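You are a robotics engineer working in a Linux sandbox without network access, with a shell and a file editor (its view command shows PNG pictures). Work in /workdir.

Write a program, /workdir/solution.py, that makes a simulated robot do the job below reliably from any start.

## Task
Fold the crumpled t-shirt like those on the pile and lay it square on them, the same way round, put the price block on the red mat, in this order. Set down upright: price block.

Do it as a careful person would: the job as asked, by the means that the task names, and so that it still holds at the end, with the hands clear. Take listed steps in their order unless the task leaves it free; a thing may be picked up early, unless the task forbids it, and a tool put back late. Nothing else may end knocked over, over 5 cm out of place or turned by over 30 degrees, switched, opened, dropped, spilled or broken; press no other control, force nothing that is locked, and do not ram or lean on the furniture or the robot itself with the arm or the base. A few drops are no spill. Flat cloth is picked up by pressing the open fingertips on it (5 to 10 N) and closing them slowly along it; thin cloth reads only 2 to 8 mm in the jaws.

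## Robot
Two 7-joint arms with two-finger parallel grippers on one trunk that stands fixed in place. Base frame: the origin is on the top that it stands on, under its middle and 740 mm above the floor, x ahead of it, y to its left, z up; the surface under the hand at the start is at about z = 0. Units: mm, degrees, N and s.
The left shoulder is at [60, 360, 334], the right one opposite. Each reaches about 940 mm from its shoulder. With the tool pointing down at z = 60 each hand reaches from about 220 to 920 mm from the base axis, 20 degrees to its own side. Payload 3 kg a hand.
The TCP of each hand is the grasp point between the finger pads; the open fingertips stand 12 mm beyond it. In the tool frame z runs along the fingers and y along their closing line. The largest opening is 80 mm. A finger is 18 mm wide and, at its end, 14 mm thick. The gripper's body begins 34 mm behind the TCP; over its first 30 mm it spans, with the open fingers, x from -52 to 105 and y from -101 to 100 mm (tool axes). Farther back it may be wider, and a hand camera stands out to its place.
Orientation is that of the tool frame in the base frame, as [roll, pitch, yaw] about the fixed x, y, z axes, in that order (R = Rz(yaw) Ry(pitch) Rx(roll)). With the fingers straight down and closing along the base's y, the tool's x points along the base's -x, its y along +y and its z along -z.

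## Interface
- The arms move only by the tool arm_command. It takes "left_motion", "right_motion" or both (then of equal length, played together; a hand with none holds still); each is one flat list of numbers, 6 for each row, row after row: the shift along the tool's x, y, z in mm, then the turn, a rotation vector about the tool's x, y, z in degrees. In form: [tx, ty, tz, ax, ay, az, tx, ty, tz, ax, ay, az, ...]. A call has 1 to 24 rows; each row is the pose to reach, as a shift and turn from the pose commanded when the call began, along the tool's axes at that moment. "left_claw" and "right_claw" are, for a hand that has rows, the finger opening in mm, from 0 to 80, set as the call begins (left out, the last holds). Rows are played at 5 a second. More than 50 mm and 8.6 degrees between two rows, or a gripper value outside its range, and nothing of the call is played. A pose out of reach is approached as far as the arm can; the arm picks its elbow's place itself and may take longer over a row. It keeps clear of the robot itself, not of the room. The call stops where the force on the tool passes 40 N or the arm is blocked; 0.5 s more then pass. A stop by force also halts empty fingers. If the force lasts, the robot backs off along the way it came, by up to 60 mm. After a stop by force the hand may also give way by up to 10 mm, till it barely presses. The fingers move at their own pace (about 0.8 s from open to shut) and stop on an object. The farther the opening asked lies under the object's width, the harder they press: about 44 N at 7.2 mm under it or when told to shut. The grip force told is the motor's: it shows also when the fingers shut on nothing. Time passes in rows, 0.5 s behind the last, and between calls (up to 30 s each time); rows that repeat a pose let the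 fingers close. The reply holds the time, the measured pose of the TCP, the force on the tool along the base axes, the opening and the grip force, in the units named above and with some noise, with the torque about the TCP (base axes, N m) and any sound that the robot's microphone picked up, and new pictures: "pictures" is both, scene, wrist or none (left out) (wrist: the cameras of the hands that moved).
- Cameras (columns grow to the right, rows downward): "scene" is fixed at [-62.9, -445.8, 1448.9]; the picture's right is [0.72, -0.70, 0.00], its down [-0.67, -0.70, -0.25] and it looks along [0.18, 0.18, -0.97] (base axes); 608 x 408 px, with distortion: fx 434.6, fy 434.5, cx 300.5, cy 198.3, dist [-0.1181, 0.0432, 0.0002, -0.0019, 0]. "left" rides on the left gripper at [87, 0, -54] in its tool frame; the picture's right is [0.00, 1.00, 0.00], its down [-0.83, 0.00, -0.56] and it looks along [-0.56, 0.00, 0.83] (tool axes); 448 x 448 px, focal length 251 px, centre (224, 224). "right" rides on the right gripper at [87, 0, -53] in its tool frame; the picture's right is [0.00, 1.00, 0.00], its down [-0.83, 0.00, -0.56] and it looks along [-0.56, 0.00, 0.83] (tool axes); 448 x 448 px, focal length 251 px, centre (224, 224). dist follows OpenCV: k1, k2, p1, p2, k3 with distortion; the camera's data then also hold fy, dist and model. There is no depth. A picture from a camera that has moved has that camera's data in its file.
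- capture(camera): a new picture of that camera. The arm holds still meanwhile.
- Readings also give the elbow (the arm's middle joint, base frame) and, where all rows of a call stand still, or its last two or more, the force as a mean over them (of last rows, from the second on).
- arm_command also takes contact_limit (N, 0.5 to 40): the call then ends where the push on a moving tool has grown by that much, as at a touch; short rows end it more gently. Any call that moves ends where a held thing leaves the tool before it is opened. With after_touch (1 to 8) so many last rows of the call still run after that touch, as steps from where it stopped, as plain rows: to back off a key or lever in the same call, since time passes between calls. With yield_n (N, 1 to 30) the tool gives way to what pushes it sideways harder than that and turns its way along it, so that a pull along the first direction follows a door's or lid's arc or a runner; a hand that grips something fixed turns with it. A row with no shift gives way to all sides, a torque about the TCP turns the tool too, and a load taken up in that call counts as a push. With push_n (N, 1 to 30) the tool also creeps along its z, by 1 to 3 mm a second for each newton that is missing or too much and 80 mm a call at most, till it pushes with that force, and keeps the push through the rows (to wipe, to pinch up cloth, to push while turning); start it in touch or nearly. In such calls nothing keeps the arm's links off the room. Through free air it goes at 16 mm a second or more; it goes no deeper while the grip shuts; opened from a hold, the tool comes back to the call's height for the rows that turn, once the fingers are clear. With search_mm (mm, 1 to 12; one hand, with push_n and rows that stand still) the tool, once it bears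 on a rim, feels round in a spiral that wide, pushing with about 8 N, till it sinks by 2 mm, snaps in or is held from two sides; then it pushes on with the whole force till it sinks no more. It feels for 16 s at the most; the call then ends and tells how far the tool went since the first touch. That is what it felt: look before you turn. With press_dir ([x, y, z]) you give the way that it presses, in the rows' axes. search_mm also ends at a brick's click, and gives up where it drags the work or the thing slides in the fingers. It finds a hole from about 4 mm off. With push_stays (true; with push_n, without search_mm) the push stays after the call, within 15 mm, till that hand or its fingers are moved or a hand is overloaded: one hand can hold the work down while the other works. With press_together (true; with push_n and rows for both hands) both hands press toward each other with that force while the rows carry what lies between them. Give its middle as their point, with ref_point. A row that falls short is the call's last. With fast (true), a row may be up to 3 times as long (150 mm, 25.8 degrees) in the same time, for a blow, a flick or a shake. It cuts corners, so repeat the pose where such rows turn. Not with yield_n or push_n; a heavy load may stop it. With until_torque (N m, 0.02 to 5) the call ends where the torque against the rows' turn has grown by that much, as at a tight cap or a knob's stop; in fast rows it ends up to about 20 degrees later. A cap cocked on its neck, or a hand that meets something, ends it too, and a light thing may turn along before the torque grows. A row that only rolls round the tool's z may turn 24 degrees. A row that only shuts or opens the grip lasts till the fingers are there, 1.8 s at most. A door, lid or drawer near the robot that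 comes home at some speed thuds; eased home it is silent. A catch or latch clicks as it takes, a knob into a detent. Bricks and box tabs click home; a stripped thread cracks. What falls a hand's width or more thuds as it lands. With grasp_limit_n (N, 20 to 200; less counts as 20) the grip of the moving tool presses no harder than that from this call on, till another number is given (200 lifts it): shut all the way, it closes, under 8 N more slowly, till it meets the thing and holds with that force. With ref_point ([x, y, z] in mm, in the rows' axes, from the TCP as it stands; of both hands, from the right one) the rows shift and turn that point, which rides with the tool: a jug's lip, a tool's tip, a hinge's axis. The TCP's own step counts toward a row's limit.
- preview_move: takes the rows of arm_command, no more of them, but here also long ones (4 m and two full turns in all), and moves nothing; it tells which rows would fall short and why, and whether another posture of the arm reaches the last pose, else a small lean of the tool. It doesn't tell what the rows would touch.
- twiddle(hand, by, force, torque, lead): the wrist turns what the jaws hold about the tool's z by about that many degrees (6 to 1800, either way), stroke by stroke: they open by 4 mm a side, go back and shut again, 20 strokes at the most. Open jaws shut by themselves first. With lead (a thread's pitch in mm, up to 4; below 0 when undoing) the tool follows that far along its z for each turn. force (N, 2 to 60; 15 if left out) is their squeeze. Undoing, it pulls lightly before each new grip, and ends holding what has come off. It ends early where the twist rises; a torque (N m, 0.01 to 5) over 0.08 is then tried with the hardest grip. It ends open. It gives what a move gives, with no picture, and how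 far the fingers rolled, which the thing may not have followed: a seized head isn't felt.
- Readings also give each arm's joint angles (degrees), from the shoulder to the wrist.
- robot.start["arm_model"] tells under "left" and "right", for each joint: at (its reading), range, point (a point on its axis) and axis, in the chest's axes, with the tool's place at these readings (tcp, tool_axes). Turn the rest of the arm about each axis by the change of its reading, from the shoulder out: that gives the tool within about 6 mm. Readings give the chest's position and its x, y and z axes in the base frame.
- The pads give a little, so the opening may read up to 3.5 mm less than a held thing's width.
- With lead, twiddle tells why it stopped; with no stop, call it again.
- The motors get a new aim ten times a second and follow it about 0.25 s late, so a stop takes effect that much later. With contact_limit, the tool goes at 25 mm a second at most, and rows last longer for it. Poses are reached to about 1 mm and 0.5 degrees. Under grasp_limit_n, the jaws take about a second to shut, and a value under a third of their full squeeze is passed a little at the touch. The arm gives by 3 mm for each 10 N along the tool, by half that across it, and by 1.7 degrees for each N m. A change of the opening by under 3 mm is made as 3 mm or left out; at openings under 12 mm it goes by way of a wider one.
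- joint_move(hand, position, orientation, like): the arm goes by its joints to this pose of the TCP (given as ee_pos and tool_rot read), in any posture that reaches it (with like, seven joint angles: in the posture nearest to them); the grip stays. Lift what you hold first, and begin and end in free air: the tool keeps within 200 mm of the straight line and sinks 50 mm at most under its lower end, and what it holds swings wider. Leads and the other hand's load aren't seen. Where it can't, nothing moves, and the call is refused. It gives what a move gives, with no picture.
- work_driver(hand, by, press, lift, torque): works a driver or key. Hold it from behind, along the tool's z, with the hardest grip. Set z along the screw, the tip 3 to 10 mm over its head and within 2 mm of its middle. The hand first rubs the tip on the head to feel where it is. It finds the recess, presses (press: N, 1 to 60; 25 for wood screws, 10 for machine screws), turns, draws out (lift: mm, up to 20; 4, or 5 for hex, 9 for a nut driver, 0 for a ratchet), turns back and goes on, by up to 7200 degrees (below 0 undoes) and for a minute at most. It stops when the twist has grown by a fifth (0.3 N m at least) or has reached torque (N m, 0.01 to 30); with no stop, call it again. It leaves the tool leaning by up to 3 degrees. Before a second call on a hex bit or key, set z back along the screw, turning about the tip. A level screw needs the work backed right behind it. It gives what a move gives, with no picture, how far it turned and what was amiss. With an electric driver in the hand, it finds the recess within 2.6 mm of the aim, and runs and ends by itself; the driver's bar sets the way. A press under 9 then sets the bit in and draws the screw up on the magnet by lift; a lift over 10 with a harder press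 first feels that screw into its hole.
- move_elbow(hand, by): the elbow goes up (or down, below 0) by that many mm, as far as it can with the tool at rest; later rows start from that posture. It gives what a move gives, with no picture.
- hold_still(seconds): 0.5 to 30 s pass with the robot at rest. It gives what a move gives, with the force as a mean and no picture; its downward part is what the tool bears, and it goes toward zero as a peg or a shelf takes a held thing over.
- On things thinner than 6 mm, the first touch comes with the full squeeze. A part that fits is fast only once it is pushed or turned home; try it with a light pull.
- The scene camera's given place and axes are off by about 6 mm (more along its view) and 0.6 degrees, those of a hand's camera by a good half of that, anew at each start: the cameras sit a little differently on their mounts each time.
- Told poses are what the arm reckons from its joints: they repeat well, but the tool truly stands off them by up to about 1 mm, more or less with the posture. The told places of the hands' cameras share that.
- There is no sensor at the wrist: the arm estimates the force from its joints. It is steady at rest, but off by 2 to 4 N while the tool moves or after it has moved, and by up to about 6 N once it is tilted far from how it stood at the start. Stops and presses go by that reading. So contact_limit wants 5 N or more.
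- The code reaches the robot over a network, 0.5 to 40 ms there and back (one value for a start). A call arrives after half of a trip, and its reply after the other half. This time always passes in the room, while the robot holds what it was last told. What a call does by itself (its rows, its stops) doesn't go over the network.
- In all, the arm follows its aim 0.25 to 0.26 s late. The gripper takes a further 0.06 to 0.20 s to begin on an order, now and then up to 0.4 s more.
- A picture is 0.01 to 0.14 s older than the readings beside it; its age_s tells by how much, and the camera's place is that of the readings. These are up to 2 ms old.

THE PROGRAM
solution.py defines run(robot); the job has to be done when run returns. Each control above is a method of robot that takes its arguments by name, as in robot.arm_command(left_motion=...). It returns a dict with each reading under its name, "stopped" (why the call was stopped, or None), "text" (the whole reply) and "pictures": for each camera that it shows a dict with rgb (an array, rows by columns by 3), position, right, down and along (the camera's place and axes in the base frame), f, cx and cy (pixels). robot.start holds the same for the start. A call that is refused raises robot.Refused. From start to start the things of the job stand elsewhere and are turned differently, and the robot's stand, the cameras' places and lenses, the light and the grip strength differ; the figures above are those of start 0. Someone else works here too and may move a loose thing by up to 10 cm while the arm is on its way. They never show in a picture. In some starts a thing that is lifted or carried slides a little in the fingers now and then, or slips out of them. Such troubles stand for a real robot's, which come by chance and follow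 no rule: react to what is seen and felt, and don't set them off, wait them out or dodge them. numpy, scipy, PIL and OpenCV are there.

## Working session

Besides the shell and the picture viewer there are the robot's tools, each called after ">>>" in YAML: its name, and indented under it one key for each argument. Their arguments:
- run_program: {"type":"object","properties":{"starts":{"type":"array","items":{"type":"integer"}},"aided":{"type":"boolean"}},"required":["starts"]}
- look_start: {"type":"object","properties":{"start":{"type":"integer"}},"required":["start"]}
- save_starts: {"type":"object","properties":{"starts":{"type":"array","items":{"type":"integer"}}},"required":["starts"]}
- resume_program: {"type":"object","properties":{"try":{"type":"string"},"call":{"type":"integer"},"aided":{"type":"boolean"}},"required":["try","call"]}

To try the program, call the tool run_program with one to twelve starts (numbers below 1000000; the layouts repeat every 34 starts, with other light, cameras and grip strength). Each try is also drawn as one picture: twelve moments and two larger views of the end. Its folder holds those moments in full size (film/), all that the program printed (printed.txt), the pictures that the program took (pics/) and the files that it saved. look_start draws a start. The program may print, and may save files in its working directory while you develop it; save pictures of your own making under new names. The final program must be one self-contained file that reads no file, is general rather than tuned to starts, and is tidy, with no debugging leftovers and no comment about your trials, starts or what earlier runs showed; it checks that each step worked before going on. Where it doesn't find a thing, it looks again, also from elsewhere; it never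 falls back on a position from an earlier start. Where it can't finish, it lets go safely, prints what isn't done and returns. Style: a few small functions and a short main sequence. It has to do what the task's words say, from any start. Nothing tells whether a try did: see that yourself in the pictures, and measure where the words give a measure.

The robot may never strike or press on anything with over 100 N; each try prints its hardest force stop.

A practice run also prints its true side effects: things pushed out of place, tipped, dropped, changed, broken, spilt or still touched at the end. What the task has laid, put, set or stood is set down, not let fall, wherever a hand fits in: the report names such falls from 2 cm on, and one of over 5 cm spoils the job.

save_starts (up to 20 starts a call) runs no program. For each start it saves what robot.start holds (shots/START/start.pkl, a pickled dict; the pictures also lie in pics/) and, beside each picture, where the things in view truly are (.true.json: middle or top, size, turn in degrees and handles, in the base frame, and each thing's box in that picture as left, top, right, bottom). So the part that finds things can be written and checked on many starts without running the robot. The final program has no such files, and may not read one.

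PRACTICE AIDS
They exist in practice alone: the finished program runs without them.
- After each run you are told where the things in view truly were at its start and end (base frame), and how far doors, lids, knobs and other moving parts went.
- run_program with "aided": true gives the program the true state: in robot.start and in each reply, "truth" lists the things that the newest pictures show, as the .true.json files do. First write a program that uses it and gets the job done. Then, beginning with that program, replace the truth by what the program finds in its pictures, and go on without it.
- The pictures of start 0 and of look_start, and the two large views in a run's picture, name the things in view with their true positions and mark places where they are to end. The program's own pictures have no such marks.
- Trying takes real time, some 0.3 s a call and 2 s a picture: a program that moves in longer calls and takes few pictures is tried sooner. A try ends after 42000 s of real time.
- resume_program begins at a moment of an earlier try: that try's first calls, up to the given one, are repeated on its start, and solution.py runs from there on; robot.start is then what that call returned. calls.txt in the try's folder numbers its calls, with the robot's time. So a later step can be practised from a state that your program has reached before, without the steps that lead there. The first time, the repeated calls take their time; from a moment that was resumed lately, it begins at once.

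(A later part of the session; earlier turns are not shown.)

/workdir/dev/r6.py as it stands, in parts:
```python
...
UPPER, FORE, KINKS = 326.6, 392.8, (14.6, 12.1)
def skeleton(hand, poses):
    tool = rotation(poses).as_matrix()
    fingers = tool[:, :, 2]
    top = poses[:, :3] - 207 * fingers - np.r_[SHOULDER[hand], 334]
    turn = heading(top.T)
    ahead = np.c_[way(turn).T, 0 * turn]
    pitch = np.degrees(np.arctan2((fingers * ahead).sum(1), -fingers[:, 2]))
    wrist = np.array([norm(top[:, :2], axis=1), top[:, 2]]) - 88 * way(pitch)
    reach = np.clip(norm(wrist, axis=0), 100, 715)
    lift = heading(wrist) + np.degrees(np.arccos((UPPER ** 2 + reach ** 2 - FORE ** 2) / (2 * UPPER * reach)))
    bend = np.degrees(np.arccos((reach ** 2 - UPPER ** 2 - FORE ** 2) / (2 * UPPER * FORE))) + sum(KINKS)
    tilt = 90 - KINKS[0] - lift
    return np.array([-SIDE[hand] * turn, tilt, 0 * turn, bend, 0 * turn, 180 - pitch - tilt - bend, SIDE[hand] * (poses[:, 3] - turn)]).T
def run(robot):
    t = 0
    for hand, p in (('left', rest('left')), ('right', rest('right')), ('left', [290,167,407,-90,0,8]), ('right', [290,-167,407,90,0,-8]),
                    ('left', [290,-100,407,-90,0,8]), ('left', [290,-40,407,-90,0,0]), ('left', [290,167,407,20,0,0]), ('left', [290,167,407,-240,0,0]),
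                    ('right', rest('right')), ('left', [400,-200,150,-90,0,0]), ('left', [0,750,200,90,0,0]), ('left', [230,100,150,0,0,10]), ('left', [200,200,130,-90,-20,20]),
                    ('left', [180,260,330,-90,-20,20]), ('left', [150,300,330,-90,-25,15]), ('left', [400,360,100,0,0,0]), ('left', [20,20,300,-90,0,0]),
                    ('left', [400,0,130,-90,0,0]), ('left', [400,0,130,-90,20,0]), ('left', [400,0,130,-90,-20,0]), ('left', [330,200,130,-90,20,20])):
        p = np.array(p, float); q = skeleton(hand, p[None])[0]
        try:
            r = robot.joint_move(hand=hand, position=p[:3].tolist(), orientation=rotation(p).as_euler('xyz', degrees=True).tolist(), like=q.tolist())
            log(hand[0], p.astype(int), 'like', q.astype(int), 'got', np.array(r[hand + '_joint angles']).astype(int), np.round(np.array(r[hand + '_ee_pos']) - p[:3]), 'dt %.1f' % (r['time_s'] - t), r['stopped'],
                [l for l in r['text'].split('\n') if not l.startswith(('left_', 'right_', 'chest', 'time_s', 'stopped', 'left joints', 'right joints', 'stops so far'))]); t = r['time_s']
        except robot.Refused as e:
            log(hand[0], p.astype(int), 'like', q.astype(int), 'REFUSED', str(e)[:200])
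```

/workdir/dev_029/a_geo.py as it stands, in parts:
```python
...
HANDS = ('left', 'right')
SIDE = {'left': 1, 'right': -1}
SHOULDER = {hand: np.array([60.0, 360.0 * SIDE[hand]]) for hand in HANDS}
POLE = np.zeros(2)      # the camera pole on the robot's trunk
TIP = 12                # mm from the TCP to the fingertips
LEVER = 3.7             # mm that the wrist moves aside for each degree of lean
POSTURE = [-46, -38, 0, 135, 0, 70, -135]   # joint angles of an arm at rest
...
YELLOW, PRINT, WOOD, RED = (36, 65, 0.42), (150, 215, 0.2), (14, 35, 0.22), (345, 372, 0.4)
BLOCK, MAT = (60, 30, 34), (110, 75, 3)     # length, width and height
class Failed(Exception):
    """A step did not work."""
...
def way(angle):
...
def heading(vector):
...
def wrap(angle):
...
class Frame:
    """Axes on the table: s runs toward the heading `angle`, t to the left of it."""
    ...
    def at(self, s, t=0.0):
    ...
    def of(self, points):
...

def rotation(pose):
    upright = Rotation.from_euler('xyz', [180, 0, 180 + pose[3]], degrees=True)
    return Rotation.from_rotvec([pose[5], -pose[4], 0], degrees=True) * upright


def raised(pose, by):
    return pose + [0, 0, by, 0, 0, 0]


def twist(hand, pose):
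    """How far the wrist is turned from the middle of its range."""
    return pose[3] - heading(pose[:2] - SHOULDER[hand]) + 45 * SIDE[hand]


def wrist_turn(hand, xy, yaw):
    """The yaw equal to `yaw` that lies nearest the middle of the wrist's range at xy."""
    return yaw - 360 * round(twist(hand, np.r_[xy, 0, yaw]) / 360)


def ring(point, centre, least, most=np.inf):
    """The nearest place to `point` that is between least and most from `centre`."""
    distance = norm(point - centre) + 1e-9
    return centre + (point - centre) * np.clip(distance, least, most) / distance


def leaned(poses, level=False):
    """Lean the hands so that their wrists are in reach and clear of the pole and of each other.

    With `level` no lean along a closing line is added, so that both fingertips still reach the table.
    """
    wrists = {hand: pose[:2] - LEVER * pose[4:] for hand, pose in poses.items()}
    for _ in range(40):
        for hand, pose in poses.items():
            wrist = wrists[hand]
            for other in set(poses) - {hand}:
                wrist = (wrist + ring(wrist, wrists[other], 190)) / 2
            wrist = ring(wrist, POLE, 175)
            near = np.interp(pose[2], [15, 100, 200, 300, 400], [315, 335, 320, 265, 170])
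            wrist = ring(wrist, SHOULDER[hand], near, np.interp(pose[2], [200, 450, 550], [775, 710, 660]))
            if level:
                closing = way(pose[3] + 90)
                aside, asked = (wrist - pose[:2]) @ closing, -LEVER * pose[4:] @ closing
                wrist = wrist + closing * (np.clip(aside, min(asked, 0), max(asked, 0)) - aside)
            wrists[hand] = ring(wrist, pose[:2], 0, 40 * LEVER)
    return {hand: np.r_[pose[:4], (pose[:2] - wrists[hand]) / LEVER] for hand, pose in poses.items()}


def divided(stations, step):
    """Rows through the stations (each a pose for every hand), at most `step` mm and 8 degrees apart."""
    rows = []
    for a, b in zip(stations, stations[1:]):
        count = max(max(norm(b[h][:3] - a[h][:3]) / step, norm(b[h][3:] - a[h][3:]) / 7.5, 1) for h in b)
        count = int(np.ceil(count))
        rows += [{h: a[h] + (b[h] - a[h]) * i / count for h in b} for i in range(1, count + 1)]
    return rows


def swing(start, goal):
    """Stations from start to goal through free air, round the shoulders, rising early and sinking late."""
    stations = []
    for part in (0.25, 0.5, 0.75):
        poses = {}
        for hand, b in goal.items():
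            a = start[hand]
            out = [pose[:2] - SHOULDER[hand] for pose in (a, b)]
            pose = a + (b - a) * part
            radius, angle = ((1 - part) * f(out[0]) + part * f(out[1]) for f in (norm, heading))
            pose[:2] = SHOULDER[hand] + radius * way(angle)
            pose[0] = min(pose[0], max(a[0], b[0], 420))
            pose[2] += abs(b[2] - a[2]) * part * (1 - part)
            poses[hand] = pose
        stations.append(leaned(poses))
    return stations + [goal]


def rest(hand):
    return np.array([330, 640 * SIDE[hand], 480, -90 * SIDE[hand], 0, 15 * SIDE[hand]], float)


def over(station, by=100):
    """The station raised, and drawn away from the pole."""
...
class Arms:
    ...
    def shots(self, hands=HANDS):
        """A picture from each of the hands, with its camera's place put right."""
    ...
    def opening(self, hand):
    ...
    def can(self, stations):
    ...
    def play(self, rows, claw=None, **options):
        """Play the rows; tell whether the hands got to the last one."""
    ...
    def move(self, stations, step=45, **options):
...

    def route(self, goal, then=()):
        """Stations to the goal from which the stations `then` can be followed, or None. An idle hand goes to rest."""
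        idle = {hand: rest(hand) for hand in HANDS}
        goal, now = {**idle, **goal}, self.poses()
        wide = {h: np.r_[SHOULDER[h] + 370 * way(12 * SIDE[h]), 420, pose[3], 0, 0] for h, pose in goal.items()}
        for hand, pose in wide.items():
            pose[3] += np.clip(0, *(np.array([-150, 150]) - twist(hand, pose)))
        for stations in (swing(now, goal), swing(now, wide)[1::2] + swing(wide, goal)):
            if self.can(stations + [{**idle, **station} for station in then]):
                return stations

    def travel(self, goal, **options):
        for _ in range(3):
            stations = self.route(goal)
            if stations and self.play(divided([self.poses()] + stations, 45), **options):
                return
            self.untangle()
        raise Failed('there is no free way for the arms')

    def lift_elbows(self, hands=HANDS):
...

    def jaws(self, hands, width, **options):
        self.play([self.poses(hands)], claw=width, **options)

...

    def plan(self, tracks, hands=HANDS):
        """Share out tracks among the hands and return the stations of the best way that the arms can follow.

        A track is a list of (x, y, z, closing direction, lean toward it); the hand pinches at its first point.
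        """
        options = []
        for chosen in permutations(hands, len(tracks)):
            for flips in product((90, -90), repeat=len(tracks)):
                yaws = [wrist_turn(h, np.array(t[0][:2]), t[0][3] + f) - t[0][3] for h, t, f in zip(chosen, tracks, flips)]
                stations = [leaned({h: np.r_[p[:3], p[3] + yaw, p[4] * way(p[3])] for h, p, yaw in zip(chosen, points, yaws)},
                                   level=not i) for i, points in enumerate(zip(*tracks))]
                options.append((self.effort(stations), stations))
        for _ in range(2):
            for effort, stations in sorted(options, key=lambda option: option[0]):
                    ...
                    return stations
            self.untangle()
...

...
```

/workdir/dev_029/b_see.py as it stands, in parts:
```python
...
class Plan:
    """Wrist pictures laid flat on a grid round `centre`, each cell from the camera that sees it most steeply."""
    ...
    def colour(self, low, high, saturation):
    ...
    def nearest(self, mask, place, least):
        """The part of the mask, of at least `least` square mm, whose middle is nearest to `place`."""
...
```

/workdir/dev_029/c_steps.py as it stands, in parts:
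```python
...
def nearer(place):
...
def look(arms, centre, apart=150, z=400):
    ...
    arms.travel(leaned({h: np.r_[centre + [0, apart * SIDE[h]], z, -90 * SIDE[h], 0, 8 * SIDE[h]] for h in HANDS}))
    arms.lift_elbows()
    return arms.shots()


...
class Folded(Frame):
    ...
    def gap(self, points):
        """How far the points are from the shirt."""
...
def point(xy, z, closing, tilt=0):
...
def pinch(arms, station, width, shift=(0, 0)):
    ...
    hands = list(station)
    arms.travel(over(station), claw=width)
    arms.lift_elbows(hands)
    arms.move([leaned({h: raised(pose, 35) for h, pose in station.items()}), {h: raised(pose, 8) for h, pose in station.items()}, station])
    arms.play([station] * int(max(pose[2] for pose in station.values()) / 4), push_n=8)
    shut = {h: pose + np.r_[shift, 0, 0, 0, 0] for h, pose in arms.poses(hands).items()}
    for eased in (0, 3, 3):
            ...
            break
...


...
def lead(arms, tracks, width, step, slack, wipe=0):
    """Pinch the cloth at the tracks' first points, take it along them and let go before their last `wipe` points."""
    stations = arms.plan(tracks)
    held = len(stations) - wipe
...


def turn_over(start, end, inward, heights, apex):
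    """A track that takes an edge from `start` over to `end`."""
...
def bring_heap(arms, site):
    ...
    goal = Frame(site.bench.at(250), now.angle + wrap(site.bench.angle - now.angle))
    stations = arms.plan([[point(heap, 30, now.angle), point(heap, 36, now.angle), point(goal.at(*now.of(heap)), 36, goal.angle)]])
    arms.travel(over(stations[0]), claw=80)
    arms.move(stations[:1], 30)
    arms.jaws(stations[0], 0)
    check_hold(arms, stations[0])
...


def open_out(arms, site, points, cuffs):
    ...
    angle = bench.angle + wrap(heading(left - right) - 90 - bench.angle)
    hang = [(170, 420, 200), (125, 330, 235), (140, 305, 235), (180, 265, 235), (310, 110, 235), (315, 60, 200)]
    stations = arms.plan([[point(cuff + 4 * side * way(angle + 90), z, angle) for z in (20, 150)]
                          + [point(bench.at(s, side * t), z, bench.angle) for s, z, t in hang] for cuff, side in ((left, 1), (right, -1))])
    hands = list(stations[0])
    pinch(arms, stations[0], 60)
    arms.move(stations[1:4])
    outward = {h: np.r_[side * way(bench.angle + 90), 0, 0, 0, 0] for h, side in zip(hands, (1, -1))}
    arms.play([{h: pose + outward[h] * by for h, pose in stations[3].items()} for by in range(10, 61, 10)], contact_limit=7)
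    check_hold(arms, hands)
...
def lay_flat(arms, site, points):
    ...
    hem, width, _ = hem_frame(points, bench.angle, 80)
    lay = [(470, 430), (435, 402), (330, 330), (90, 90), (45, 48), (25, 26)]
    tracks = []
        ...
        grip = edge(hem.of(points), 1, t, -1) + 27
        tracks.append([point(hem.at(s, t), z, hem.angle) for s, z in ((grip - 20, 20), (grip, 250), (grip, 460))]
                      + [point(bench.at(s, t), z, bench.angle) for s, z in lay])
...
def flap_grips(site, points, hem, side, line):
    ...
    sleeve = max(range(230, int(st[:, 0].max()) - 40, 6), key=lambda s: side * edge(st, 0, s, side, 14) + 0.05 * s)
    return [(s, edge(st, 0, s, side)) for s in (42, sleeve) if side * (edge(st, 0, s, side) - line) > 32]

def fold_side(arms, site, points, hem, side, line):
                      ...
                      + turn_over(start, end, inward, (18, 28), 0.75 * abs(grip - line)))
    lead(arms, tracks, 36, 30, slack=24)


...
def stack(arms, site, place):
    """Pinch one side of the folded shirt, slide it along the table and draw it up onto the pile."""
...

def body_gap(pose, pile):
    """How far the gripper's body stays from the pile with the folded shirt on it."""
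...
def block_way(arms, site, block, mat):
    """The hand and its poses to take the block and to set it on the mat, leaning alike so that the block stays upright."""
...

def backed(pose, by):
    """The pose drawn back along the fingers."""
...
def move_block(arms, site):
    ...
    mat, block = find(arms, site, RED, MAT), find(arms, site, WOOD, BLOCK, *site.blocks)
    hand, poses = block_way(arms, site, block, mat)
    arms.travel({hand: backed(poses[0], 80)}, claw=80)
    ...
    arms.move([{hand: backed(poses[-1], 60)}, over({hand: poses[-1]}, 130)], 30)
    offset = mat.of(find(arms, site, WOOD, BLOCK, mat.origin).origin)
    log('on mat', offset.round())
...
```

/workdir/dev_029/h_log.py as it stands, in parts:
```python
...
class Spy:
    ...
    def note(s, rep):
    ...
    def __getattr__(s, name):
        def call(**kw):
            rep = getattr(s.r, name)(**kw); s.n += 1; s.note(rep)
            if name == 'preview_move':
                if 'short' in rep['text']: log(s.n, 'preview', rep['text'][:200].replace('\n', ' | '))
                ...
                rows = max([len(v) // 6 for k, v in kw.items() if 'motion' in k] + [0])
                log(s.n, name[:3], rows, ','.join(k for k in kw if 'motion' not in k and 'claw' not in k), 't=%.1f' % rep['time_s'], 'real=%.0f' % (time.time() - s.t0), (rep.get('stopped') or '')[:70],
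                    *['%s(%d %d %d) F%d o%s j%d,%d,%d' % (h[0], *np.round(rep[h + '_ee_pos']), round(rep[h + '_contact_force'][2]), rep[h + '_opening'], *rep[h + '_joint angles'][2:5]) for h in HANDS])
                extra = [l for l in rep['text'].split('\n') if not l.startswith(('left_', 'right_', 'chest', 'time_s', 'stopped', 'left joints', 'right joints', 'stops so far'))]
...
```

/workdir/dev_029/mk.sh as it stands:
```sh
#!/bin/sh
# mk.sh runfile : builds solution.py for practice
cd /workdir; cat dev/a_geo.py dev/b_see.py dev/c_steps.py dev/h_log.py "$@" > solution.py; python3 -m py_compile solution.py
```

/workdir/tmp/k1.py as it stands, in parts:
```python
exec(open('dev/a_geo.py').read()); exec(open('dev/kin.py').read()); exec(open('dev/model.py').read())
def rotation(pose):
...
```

```bash
cd /workdir && sed 's/  */ /g' runs/030_start33/log.txt | cut -c1-260
```

```text
l [330 640 480 -90 0 15] like [ -39 -37 0 135 0 72 -129] got [ -41 -37 0 134 -11 72 -128] [ 1. -0. 0.] dt 2.0 None []
r [ 330 -640 480 90 0 -15] like [ -39 -37 0 135 0 72 -129] got [ -41 -37 0 134 -11 72 -128] [-0. 0. 0.] dt 4.7 None []
l [290 167 407 -90 0 8] like [ 43 -44 0 145 0 83 -46] got [ 41 -44 1 146 -4 83 -46] [-0. 0. -0.] dt 3.1 None []
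r [ 290 -167 407 90 0 -8] like [ 43 -44 0 145 0 83 -46] got [ 41 -44 1 145 -4 83 -46] [-0. 0. 0.] dt 3.1 None []
l [ 290 -100 407 -90 0 8] like [ 64 -3 0 110 0 80 -25] REFUSED it found no way there; nothing moved
l [290 -40 407 -90 0 0] like [ 60 -17 0 126 0 71 -29] got [ 58 -17 1 126 0 71 -30] [ 0. -0. -0.] dt 1.5 None []
l [290 167 407 20 0 0] like [ 40 -48 0 149 0 79 60] got [ 37 -48 1 149 1 78 58] [0. 0. 0.] dt 2.8 None []
l [ 290 167 407 -240 0 0] like [ 40 -48 0 149 0 79 -199] got [ 42 -48 -1 149 -1 79 -198] [-0. -0. -0.] dt 6.8 None []
r [ 330 -640 480 90 0 -15] like [ -39 -37 0 135 0 72 -129] got [ -41 -37 0 134 -11 72 -128] [-0. -0. 0.] dt 3.1 None []
l [ 400 -200 150 -90 0 0] like [ 58 30 0 102 0 46 -31] got [ 57 31 1 102 0 46 -30] [ 0. -0. -0.] dt 4.7 None []
l [ 0 750 200 90 0 0] like [-98 -13 0 155 0 37 -8] got [-96 -13 -2 155 0 37 -8] [-0. 0. -0.] dt 5.2 None []
l [230 100 150 0 0 10] like [ 60 -15 0 166 0 38 60] got [ 54 -15 4 166 -6 38 64] [0. 0. 0.] dt 5.0 None []
l [200 200 130 -90 -20 20] like [ 47 -16 0 170 0 54 -42] got [ 49 -17 -1 170 1 54 -42] [-0. 0. 0.] dt 3.2 None []
l [180 260 330 -90 -20 20] like [ 41 -55 0 161 0 102 -48] got [ 41 -55 0 161 -1 102 -48] [ 0. -0. -1.] dt 1.8 None []
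l [150 300 330 -90 -25 15] like [ 32 -67 0 166 0 110 -57] REFUSED it found no way there; nothing moved
l [400 360 100 0 0 0] like [ 0 -2 0 166 0 15 0] got [ 3 -2 -3 166 0 15 0] [0. 0. 0.] dt 2.8 None []
l [ 20 20 300 -90 0 0] like [ 96 -35 0 157 0 58 6] REFUSED it found no way there; nothing moved
l [400 0 130 -90 0 0] like [ 46 11 0 138 0 30 -43] got [ 45 11 1 138 0 30 -43] [-0. -0. 0.] dt 2.2 None []
l [400 0 130 -90 20 0] like [ 53 10 0 146 0 10 -36] got [ 76 11 -29 144 -37 15 -7] [ 0. -0. 0.] dt 1.6 None []
l [400 0 130 -90 -20 0] like [ 41 16 0 127 0 50 -48] got [ 35 17 7 127 14 52 -57] [ 0. -0. -0.] dt 2.0 None []
l [330 200 130 -90 20 20] like [ 48 -9 0 173 0 18 -41] REFUSED it found no way there; nothing moved
```

```bash
cd /workdir && python3 - <<'E'
s=open('dev/a_geo.py').read()
def cut(a,b,new):
    global s
    i=s.index(a); j=s.index(b,i) if b else len(s)
    s=s[:i]+new+s[j:]
cut("LEVER = 3.7","PADS =",'''UPPER, FORE = 326.6, 392.8          # lengths of the upper arm and the forearm
KINKS = (14.6, 12.1)                # how far each of them is cranked, in degrees
# The joint angles to keep within; the second keeps the elbows from reaching far behind the robot.
JOINTS = np.array([(-150, 150), (-52, 90), (-1, 1), (60, 166), (-1, 1), (-20, 170), (-200, 110)]).T
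# Balls that enclose a hand, in its tool frame, and the radii of these and of the balls on the wrist and forearm.
HAND = np.array([(0, -68, -67), (0, 68, -67), (82, 0, -60), (0, 0, -67), (0, 0, -135), (0, 0, -215)])
RADII = np.array([40, 40, 35, 42, 52, 62, 62, 55, 58, 66, 80])
AHEAD = 675             # no part of an arm goes farther ahead than this
''')
cut("def rotation(pose):","def raised(",'''def rotation(pose):
    upright = Rotation.from_euler('xz', pose[..., [3, 3]] * [0, 1] + 180, degrees=True)
    return Rotation.from_rotvec(pose[..., [5, 4, 4]] * [1, -1, 0], degrees=True) * upright


''')
cut("def twist(hand, pose):","def ring(",'''def wrist_turn(hand, xy, yaw):
    """The yaw equal to `yaw` that lies nearest the middle of the wrist's range at xy."""
    middle = heading(xy - SHOULDER[hand]) - 45 * SIDE[hand]
    return middle + wrap(yaw - middle)


''')
cut("def leaned(poses, level=False):","def divided(",'''def skeleton(hand, poses):
    """For each pose, roughly: the joint angles with the elbow straight up, and the middles of the arm's balls."""
    tool, shoulder = rotation(poses).as_matrix(), np.r_[SHOULDER[hand], 334]
    balls = poses[:, None, :3] + HAND @ tool.transpose(0, 2, 1)
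    top = poses[:, :3] - 207 * tool[:, :, 2] - shoulder
    turn = heading(top.T)
    pitch = heading([-tool[:, 2, 2], (tool[:, :2, 2].T * way(turn)).sum(axis=0)])
    wrist = np.array([norm(top[:, :2], axis=1), top[:, 2]]) - 88 * way(pitch)
    reach = np.clip(norm(wrist, axis=0), 100, 719)
    lift = heading(wrist) + np.degrees(np.arccos((UPPER ** 2 + reach ** 2 - FORE ** 2) / (2 * UPPER * reach)))
    bend = np.degrees(np.arccos((reach ** 2 - UPPER ** 2 - FORE ** 2) / (2 * UPPER * FORE))) + sum(KINKS)
    tilt, elbow = 90 - KINKS[0] - lift, UPPER * way(lift)
    arm = []
    for part, inward in ((0, 0), (0.05, 70), (0.3, 35), (0.6, 0), (1, 0)):
        out, up = wrist + part * (elbow - wrist)
        arm.append(shoulder + np.r_[out * way(turn) + inward * way(turn - 90 * SIDE[hand]), [up]].T)
    joints = [-SIDE[hand] * turn, tilt, 0 * turn, bend, 0 * turn, 180 - pitch - tilt - bend, SIDE[hand] * (poses[:, 3] - turn)]
    return np.transpose(joints), np.hstack([balls, np.stack(arm, axis=1)])


def strain(poses):
    """For rows of poses: how far, in mm, the arms would pass their limits or cut into each other or what is round them."""
    faults, bodies = [], []
    for hand, rows in poses.items():
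        joints, balls = skeleton(hand, np.atleast_2d(rows))
        faults += [4 * abs(joints - np.clip(joints, *JOINTS)), RADII + 15 - balls[..., 2], RADII + balls[..., 0] - AHEAD,
                   RADII + 35 - norm(balls[..., :2] - POLE, axis=-1)]
        faults += [(RADII + 80 - norm(balls[..., :2] - foot, axis=-1)) * (balls[..., 2] < 400) for foot in SHOULDER.values()]
        bodies.append(balls)
    if len(bodies) == 2:
        faults.append((RADII[:, None] + RADII + 12 - norm(bodies[0][:, :, None] - bodies[1][:, None], axis=-1)).max(axis=2))
    return sum(np.maximum(fault, 0).max(axis=1) for fault in faults)


def leaned(poses, level=False):
    """Lean the hands as little as is needed to free them of strain.

    With `level` no lean along a closing line is added, so that both fingertips still reach the table.
    """
    best = dict(poses)
    for step, hand in product((12, 8, 8, 5, 5, 3, 3, 2, 1) if strain(poses)[0] else (), poses):
        ways = poses[hand][3] + np.arange(0, 360, 180 if level else 45)
        tries = best[hand] + np.pad(step * way(ways).T, ((1, 0), (4, 0)))
        lean = norm(tries[:, 4:] - poses[hand][4:], axis=1)
        best[hand] = tries[np.argmin(strain({**best, hand: tries}) + 0.012 * lean ** 2 + 1000 * (lean > 42))]
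    return best


''')
cut("def swing(start, goal):","def rest(",'''def swing(hand, start, goal):
    """Poses on the way that a hand takes round its shoulder when the arm goes by its joints."""
    ends = [pose[:2] - SHOULDER[hand] for pose in (start, goal)]
    poses = np.linspace(start, goal, 16)
    poses[:, :2] = SHOULDER[hand] + (np.linspace(*map(norm, ends), 16) * way(np.linspace(*map(heading, ends), 16))).T
    return poses


''')
cut("    def route(self, goal, then=()):","    def jaws(self",'''    def travel(self, goal):
        """Take the hands to the goal one at a time, by their joints. One that has no goal, or is in the way, goes to rest."""
        goal = {hand: goal.get(hand, rest(hand)) for hand in HANDS}
        orders = [[(a, first), (b, second), (b, goal[b]), (a, goal[a])] for a, b in permutations(HANDS)
                  for first, second in ((goal[a], goal[b]), (rest(a), goal[b]), (rest(a), rest(b)))]
        for order in sorted(orders, key=self.crowding):
            with suppress(self.robot.Refused):
                if all(self.reach(hand, pose) for hand, pose in order):
                    return
        raise Failed('there is no free way for the arms')

    def crowding(self, order):
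        now, total = self.poses(), 0
        for hand, pose in order:
            if abs(pose - now[hand]).max() > 3:
                total += 5 + strain({**now, hand: swing(hand, now[hand], pose)}).max()
            now[hand] = pose
        return total

    def reach(self, hand, pose):
        if abs(pose - self.pose(hand)).max() > 3:
            self.reading = self.robot.joint_move(
                hand=hand, position=pose[:3].tolist(), orientation=rotation(pose).as_euler('xyz', degrees=True).tolist(),
                like=skeleton(hand, pose[None])[0][0].tolist())
        return abs(pose - self.pose(hand)).max() < 8

''')
cut("    def plan(self, tracks",None,'''    def start_on(self, ways):
        """Hover over the start of the first of the ways that the arms can follow, and return its stations."""
        for stations in ways[:4]:
            with suppress(Failed):
                self.travel(over(stations[0]))
                if self.can(stations + [over(stations[-1])]):
                    return stations
        raise Failed('the arms cannot reach there')


def ways_along(tracks):
    """The ways to share out tracks among the hands, the easiest first; each is a list of stations.

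    A track is a list of (x, y, z, closing direction, lean toward it); the hand pinches at its first point.
    """
    options = []
    for hands, flips in product(permutations(HANDS, len(tracks)), product((90, -90), repeat=len(tracks))):
        yaws = [wrist_turn(h, t[0][:2], t[0][3] + flip) - t[0][3] for h, t, flip in zip(hands, tracks, flips)]
        stations = [leaned({h: np.r_[p[:3], p[3] + yaw, p[4] * way(p[3])] for h, p, yaw in zip(hands, points, yaws)}, not i)
                    for i, points in enumerate(zip(*tracks))]
        rows = divided([over(stations[0])] + stations + [over(stations[-1])], 30)
        rows = {hand: np.array([row[hand] for row in rows]) for hand in hands}
        worst = strain(rows).max()
        effort = worst + sum(norm(stations[0][h][4:]) + norm(rows[h][:, 4:], axis=1).max()
                             + 0.04 * norm(rows[h][0, :2] - SHOULDER[h]) for h in hands) / 2
        options.append((effort, worst, stations, (hands[0][0], flips)))
    options.sort(key=lambda option: option[0])
    log('  ways', [(o[3], round(o[0]), round(o[1])) for o in options[:3]])
    return [stations for effort, worst, stations, _ in options if worst < 25]
''')
open('dev/a_geo.py','w').write(s)
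E
cat > tmp/k2.py <<'E'
import time
def log(*a): print(*a)
for f in ('a_geo','b_see','c_steps'): exec(open(f'dev/{f}.py').read())
np.set_printoptions(suppress=True,linewidth=200)
def show(name,tracks,full=False):
    t=time.time(); print(name,end=''); w=ways_along(tracks)
    if w: print('     %.1fs'%(time.time()-t),[[p[3:].round().astype(int).tolist() for p in s.values()] for s in (w[0] if full else [w[0][0],w[0][len(w[0])//2],w[0][-1]])])
    return w
def side_tracks(hem,side,line,grips):
    inward,tracks=hem.angle-90*side,[]
    for s,grip in grips:
        start,end=hem.at(s,grip),hem.at(s,2*line-grip+12*side)
        tracks.append([point(hem.at(s,grip+18*side),21,inward)]+turn_over(start,end,inward,(18,28),0.75*abs(grip-line)))
    return tracks
if __name__=='__main__':
 for nm,bench in (('A',Frame((592,0),180)),('B',Frame((52,0),0))):
    hang=[(170,420,200),(125,330,235),(140,305,235),(180,265,235),(310,110,235),(315,60,200)]
    show(nm+' open',[[point(bench.at(240,side*108),z,bench.angle) for z in (20,150)]+[point(bench.at(s,side*t),z,bench.angle) for s,z,t in hang] for side in (1,-1)])
    lay=[(470,430),(435,402),(330,330),(90,90),(45,48),(25,26)]
    show(nm+' lay',[[point(bench.at(s,t-25),z,bench.angle) for s,z in ((160,20),(180,250),(180,460))]+[point(bench.at(s,t),z,bench.angle) for s,z in lay] for t in (142,-142)])
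    for side,line,g in ((1,85,[(42,136),(335,172)]),(1,85,[(42,136),(296,180)]),(-1,-49,[(42,-101),(296,-155)])):
        h=bench if side>0 else Frame(bench.at(0,-37),bench.angle)
        tr=side_tracks(h,side,line,g); show(nm+' side%d'%side,tr)
        if nm=='B' and g[1][0]==296: show('   hem only',tr[:1]); show('   sleeve only',tr[1:])
    room=max(0,190-norm(bench.origin)); inward=bench.angle+180; top=428; flap=38; tr=[]
    for t in (70,-70):
        start,end=bench.at(room+top-flap,t),bench.at(room+flap-10,t)
        tr.append([point(bench.at(top-flap+25,t),21,inward,3),point(start,24,inward)]+turn_over(start,end,inward,(24,34),135)+[point(end+(flap-6)*way(inward),42,inward,22)])
    show(nm+' half',tr)
E
python3 tmp/k2.py
```

```text
A open  ways [(('r', (-90, 90)), 44, 5), (('r', (-90, -90)), 88, 24), (('r', (90, 90)), 89, 24)]
     1.3s [[[90, 0, 0], [-90, 0, 0]], [[90, 0, 0], [-90, 0, 0]], [[90, -15, -11], [-90, -15, 11]]]
A lay  ways [(('r', (-90, 90)), 32, 0), (('r', (-90, -90)), 124, 70), (('r', (90, 90)), 131, 70)]
     1.7s [[[90, 0, 0], [-90, 0, 0]], [[90, -6, -10], [-90, -6, 10]], [[90, 0, 0], [-90, 0, 0]]]
A side1  ways [(('r', (90, 90)), 22, 0), (('r', (90, -90)), 22, 0), (('r', (-90, 90)), 22, 0)]
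     0.5s [[[180, 0, 0], [-180, 0, 0]], [[180, 0, 0], [-180, 0, 0]], [[180, 0, 0], [-180, 0, 0]]]
A side1  ways [(('r', (-90, 90)), 27, 1), (('r', (-90, -90)), 27, 1), (('r', (90, 90)), 27, 1)]
     1.2s [[[0, 0, 0], [-180, 0, 0]], [[0, -5, 3], [-180, 0, 0]], [[0, 0, 0], [-180, 0, 0]]]
A side-1  ways [(('l', (90, 90)), 28, 0), (('l', (90, -90)), 28, 0), (('l', (-90, 90)), 29, 1)]
     1.2s [[[0, 0, 0], [0, 0, 0]], [[0, -6, -2], [0, 1, 0]], [[0, 0, 0], [0, 0, 0]]]
A half  ways [(('r', (90, -90)), 58, 21), (('r', (90, 90)), 192, 123), (('r', (-90, -90)), 193, 122)]
     1.8s [[[90, 3, -1], [-90, 3, 0]], [[90, 0, 0], [-90, 0, 0]], [[90, 21, 0], [-90, 22, 0]]]
B open  ways [(('l', (-90, 90)), 63, 21), (('r', (90, -90)), 154, 96), (('l', (-90, -90)), 165, 90)]
     1.8s [[[-90, 0, 0], [90, 0, 0]], [[-90, -18, 18], [90, -18, -18]], [[-90, 0, 0], [90, 0, 0]]]
B lay  ways [(('l', (-90, 90)), 117, 37), (('r', (90, -90)), 186, 115), (('l', (-90, -90)), 192, 116)]
B side1  ways [(('r', (-90, 90)), 80, 33), (('r', (-90, -90)), 81, 34), (('r', (90, 90)), 91, 32)]
B side1  ways [(('r', (-90, 90)), 102, 46), (('r', (-90, -90)), 104, 49), (('r', (90, 90)), 107, 54)]
   hem only  ways [(('r', (90,)), 45, 13), (('r', (-90,)), 60, 28), (('l', (90,)), 79, 28)]
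     0.2s [[[0, -17, 0]], [[0, -18, -13]], [[0, -26, -6]]]
   sleeve only  ways [(('l', (-90,)), 9, 1), (('l', (90,)), 10, 2), (('r', (90,)), 13, 0)]
     0.0s [[[-180, 0, 0]], [[-180, 0, 0]], [[-180, 0, 0]]]
B side-1  ways [(('l', (90, 90)), 100, 47), (('l', (90, -90)), 100, 47), (('l', (-90, 90)), 106, 54)]
   hem only  ways [(('l', (-90,)), 45, 13), (('l', (90,)), 63, 32), (('r', (-90,)), 80, 29)]
     0.2s [[[0, -17, 0]], [[0, -18, 13]], [[0, -26, 6]]]
   sleeve only  ways [(('r', (90,)), 12, 3), (('r', (-90,)), 12, 3), (('l', (90,)), 13, 0)]
     0.0s [[[180, 0, 0]], [[180, 0, 0]], [[180, 0, 0]]]
B half  ways [(('l', (90, -90)), 47, 2), (('l', (-90, -90)), 161, 68), (('l', (90, 90)), 161, 68)]
     1.5s [[[-90, -3, 0], [90, -3, 0]], [[-90, 0, 0], [90, 0, 0]], [[-90, -22, 0], [90, -22, 0]]]
```

```bash
cd /workdir && cat > tmp/k3.py <<'E'
src=open('tmp/k2.py').read()
exec(src.split("if __name__")[0])
code=open('dev/a_geo.py').read(); i=code.index('def strain'); j=code.index('def leaned')
exec(code[i:j].replace('def strain','def faults_of').replace('return sum(np.maximum(fault, 0).max(axis=1) for fault in faults)','return faults'))
i=code.index('def ways_along'); exec(code[i:].replace('worst < 25','worst < 250').replace("    log('  ways'","    if 0: log('  ways'"))
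NAMES=['joint','floor','ahead','pole','footL','footR']
def show(name,tracks,full=False):
    st=ways_along(tracks)[0]; rows=divided([over(st[0])]+st+[over(st[-1])],30); R={h:np.array([r[h] for r in rows]) for h in st[0]}
    k=strain(R).argmax(); F=faults_of({h:R[h][k:k+1] for h in R}); names=[h[0]+n for h in R for n in NAMES]+['arms']
    print(name,'row %d/%d'%(k,len(rows)),[R[h][k].round().astype(int).tolist() for h in R],[(n,int(f.argmax()),int(f.max())) for n,f in zip(names,F) if f.max()>1])
exec('if 1'+src.split("if __name__=='__main__'")[1])
E
python3 tmp/k3.py
```

```text
A open row 37/40 [[277, -200, 110, 90, -15, -11], [277, 200, 110, -90, -15, 12]] [('rjoint', 3, 2), ('ljoint', 3, 2)]
A lay row 29/56 [[140, -142, 416, 90, -7, -11], [140, 142, 416, -90, -7, 11]] []
A side1 row 0/20 [[550, -154, 96, 180, 0, 0], [257, -190, 96, -180, 0, 0]] []
A side1 row 8/20 [[550, -102, 58, 0, -6, 2], [296, -113, 89, -180, 0, 0]] []
A side-1 row 6/20 [[550, 123, 47, 0, -6, 0], [296, 160, 75, 0, 0, 0]] []
A half row 2/32 [[186, -74, 46, 90, 2, -3], [186, 74, 46, -90, -1, 0]] [('rjoint', 3, 9), ('ljoint', 3, 11)]
B open row 30/41 [[306, 235, 176, -90, -12, 5], [306, -235, 176, 90, -12, -5]] [('ljoint', 3, 10), ('rjoint', 3, 10)]
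B lay row 7/57 [[222, 117, 135, -90, 0, 9], [222, -167, 135, 90, -2, -20]] [('ljoint', 3, 17), ('rjoint', 3, 19)]
B side1 row 11/25 [[94, 82, 60, 180, -16, 0], [387, 75, 85, 0, 0, 0]] [('rpole', 7, 28), ('arms', 5, 4)]
B side1 row 12/26 [[94, 82, 60, 180, -16, 0], [348, 73, 91, 0, -6, 1]] [('rpole', 7, 27), ('arms', 5, 19)]
   hem only row 8/20 [[94, 80, 60, 0, -21, -2]] [('rpole', 7, 12)]
   sleeve only row 1/20 [[348, 198, 71, -180, -2, 2]] []
B side-1 row 12/26 [[94, -80, 60, -180, -13, -4], [348, -67, 98, 180, -4, 0]] [('lpole', 7, 33), ('arms', 5, 13)]
   hem only row 9/21 [[94, -80, 60, 0, -21, 2]] [('lpole', 7, 12)]
   sleeve only row 1/20 [[348, -210, 71, 180, -3, 0]] [('rjoint', 3, 3)]
B half row 25/35 [[234, 70, 78, -90, 0, 0], [234, -70, 78, 90, -1, 0]] [('rjoint', 3, 1)]
```

```bash
cd /workdir && python3 - <<'E'
s=open('dev/a_geo.py').read()
s=s.replace("(60, 166), (-1, 1), (-20, 170)","(60, 165), (-1, 1), (-20, 170)").replace("4 * abs(joints","2.5 * abs(joints").replace("worst < 25]","worst < 20]")
open('dev/a_geo.py','w').write(s)
s=open('dev/c_steps.py').read()
def rep(a,b,n=1):
    global s
    assert s.count(a)>=1,a
    s=s.replace(a,b)
def cut(a,b,new):
    global s
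    i=s.index(a); j=s.index(b,i) if b else len(s)
    s=s[:i]+new+s[j:]
rep("    arms.lift_elbows()\n","")
rep("""    arms.travel(over(station), claw=width)
    arms.lift_elbows(hands)
    arms.move([leaned({h: raised(pose, 35) for h, pose in station.items()}), {h: raised(pose, 8) for h, pose in station.items()}, station])
""","""    arms.move([leaned({h: raised(pose, 35) for h, pose in station.items()}), {h: raised(pose, 8) for h, pose in station.items()},
               station], 30, claw=width)
""")
rep("arms.plan(tracks)","arms.start_on(ways_along(tracks))")
rep("""    stations = arms.plan([[point(heap, 30, now.angle), point(heap, 36, now.angle), point(goal.at(*now.of(heap)), 36, goal.angle)]])
    arms.travel(over(stations[0]), claw=80)
    arms.move(stations[:1], 30)
""","""    track = [point(heap, 30, now.angle), point(heap, 36, now.angle), point(goal.at(*now.of(heap)), 36, goal.angle)]
    stations = arms.start_on(ways_along([track]))
    arms.move(stations[:1], 30, claw=80)
""")
rep("""    stations = arms.plan([[point(cuff + 4 * side * way(angle + 90), z, angle) for z in (20, 150)]
                          + [point(bench.at(s, side * t), z, bench.angle) for s, z, t in hang] for cuff, side in ((left, 1), (right, -1))])
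""","""    tracks = [[point(cuff + 4 * side * way(angle + 90), z, angle) for z in (20, 150)]
              + [point(bench.at(s, side * t), z, bench.angle) for s, z, t in hang] for cuff, side in ((left, 1), (right, -1))]
    stations = arms.start_on(ways_along(tracks))
""")
rep("(180, 265, 235), (310, 110, 235)","(180, 265, 235), (245, 187, 235), (310, 110, 235)")
rep("((grip - 20, 20), (grip, 250), (grip, 460))","((grip - 20, 20), (grip, 120), (grip, 250), (grip, 460))")
rep("(330, 330), (90, 90)","(330, 330), (210, 210), (150, 150), (90, 90)")
rep("""    arms.move(stations[1:4])
    arms.move(stations[3:])
""","""    arms.move(stations[1:5])
    arms.move(stations[4:])
""")
rep("for s in (42, sleeve) if","for s in (sleeve, max(42, 125 - norm(hem.origin - POLE))) if")
rep("""    lead(arms, tracks, 36, 30, slack=24)
""","""    lead(arms, tracks if ways_along(tracks) else tracks[:1], 36, 30, slack=24)
""")
rep("    for _ in range(3):\n        try:\n            step(","    for _ in range(4):\n        try:\n            step(")
cut("def body_gap(pose, pile):","def backed(",'''def body_gap(poses, pile):
    """How far the gripper's body stays from the pile with the folded shirt on it."""
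    corners = np.array([(x, y, -34) for x in (-45, 0, 45) for y in (-101, -50, 0, 50, 101)] + [(105, y, -34) for y in (-25, 25)])
    places = poses[:, None, :3] + corners @ rotation(poses).as_matrix().transpose(0, 2, 1)
    return np.hypot(pile.gap(places[..., :2]), np.maximum(places[..., 2] - pile.top - 25, 0)).min()


def block_ways(site, block, mat):
    """Ways to take the block and set it on the mat, the easiest first. The hand leans alike all along, so it stays upright."""
    hand, options = nearer(mat.origin), []
    for quarter, lean, turn, shift in product(range(4), (0, 12, 22, 30, 38, 46), range(0, 360, 15), (-14, 0, 14)):
        take, put = (np.r_[xy, z, wrist_turn(hand, xy, yaw)] for xy, z, yaw in (
            (block.origin, 25, block.angle + 90 * quarter), (mat.at(shift), 25 + MAT[2], mat.angle + turn)))
        carry = np.vstack([take, np.linspace(take, put, 7) + [0, 0, 16, 0], put])
        poses = np.c_[carry, -lean * way(carry[:, 3]).T]
        cost = (3 * strain({hand: poses}).max() + 5 * max(0, 22 - body_gap(poses, site.pile)) + 0.015 * lean ** 2
                + 25 * (quarter % 2) + 0.4 * abs(shift) + 0.08 * abs(put[3] - take[3]) + 15 * abs(way(turn + 90 * quarter)[1]))
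        options.append((cost, poses, (quarter, lean, turn, shift)))
    options.sort(key=lambda option: option[0])
    log('block ways', [(round(o[0]), o[2]) for o in options[:3]])
    return [[{hand: pose} for pose in (backed(poses[0], 80), *poses, backed(poses[-1], 60))] for _, poses, _ in options[:12:3]]


''')
cut("    hand, poses = block_way(arms","    offset = mat.of(",'''    hover, take, *carry, put, away = arms.start_on(block_ways(site, block, mat))
    hand, = take
    arms.move([hover], claw=80)
    plan = Plan(arms.shots([hand]), block.origin, 70, cell=1, z=BLOCK[2] * 0.7)
    seen = plan.xy[plan.nearest(plan.colour(*WOOD), block.origin, 900)].mean(axis=0)
    log('hover', block.of(seen).round())
    if norm(seen - block.origin) > 16:
        raise Failed('the block has been moved')
    arms.move([take], 20, contact_limit=15)
    arms.jaws([hand], 0, grasp_limit_n=30)
    if arms.opening(hand) < BLOCK[1] - 8:
        raise Failed('the block is not in the jaws')
    arms.move(carry, 25)
    arms.play(divided([carry[-1], put], 4) + [put], contact_limit=20)
    arms.jaws([hand], 80)
    arms.move([away, over(put, 130)], 30)
''')
open('dev/c_steps.py','w').write(s)
s=open('dev/h_log.py').read()
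rep("            rep = getattr(s.r, name)(**kw); s.n += 1; s.note(rep)\n","""            try: rep = getattr(s.r, name)(**kw)
            except s.Refused as e: s.n += 1; log(s.n, name, 'REFUSED', kw.get('hand'), np.round(kw.get('position', 0)), np.round(kw.get('like', 0)), str(e)[:60]); raise
            s.n += 1; s.note(rep)
""")
rep("""','.join(k for k in kw if 'motion' not in k and 'claw' not in k)""","""','.join(k for k in kw if 'motion' not in k and 'claw' not in k) if name != 'joint_move' else kw['hand'][0]""")
rep("j%d,%d,%d' %","j%d,%d,%d,%d' %"); rep("[2:5])","[1:5])")
rep("(rep.get('stopped') or '')[:70]","(rep.get('stopped') or '').replace('stopped in', 'STOP').replace('the force on the tool', 'force')[:75]")
open('dev/h_log.py','w').write(s)
E
cat > tmp/lg.sh <<'E'
#!/bin/sh
# lg.sh run start... : the short log
r=$1; shift
for s in "$@"; do echo "== $s"; grep -E -v '^[0-9]+ (shot|joi [0-9] [lr] t=[0-9.]+ real=[0-9]+  l|arm [0-9]+ [a-z_,]* ?t=[0-9.]+ real=[0-9]+  l)|force changed|^front|  find|^hover|^  ways|^lobes' /workdir/runs/${r}_start$s/log.txt | sed 's/  */ /g;s/ real=[0-9]*//;s/{.left.*//' | cut -c1-${W:-190}; done
E
chmod +x tmp/lg.sh; sed -i 's/(42,136),(296,180)/(73,136),(296,180)/;s/(42,-101)/(73,-101)/;s/((160,20),(180,250)/((160,20),(180,120),(180,250)/;s/(330,330),(90,90)/(330,330),(210,210),(150,150),(90,90)/;s/(180,265,235),(310/(180,265,235),(245,187,235),(310/' tmp/k2.py; sed -i "s/worst < 25'/worst < 20'/" tmp/k3.py; python3 tmp/k3.py; dev/mk.sh dev/main.py
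```

```text
A open row 38/41 [[277, -200, 110, 90, -16, -12], [277, 200, 110, -90, -16, 12]] [('rjoint', 3, 2), ('ljoint', 3, 2)]
A lay row 32/57 [[178, -142, 388, 90, -3, -8], [178, 142, 388, -90, -3, 8]] []
A side1 row 0/20 [[550, -154, 96, 180, 0, 0], [257, -190, 96, -180, 0, 0]] []
A side1 row 6/20 [[519, -122, 47, 180, -8, 1], [296, -152, 69, 0, 4, 0]] []
A side-1 row 8/20 [[519, 104, 59, 0, -5, -1], [296, 117, 96, 180, 7, 1]] [('arms', 8, 2)]
A half row 2/33 [[186, -74, 46, 90, 2, -3], [186, 74, 46, -90, -2, 0]] [('rjoint', 3, 7), ('ljoint', 3, 9), ('arms', 5, 1)]
B open row 28/42 [[264, 235, 226, -90, -17, 12], [264, -235, 226, 90, -17, -12]] [('ljoint', 3, 1), ('rjoint', 3, 1)]
B lay row 52/58 [[77, 142, 26, -90, -23, 19], [77, -142, 26, 90, -22, -22]] [('ljoint', 3, 10), ('rjoint', 3, 7)]
B side1 row 11/25 [[94, 82, 60, 180, -16, 0], [387, 75, 85, 0, 0, 0]] [('rpole', 7, 28), ('arms', 5, 4)]
B side1 row 10/24 [[125, 100, 59, 0, -11, 5], [348, 109, 90, -180, -7, -2]] [('rpole', 7, 14), ('arms', 5, 20)]
   hem only row 6/16 [[125, 102, 58, 0, -12, -4]] [('rpole', 7, 1)]
   sleeve only row 1/20 [[348, 198, 71, 0, -2, 2]] [('ljoint', 3, 2)]
B side-1 row 11/24 [[125, -83, 61, 0, -9, -1], [348, -72, 99, 180, -8, -2]] [('lpole', 7, 21), ('arms', 5, 14)]
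   hem only row 7/17 [[125, -104, 59, 0, -12, 4]] [('lpole', 7, 2)]
   sleeve only row 0/20 [[348, -210, 96, -180, 0, 0]] []
B half row 26/35 [[226, 70, 56, -90, -3, 0], [226, -70, 56, 90, -3, 0]] []
```

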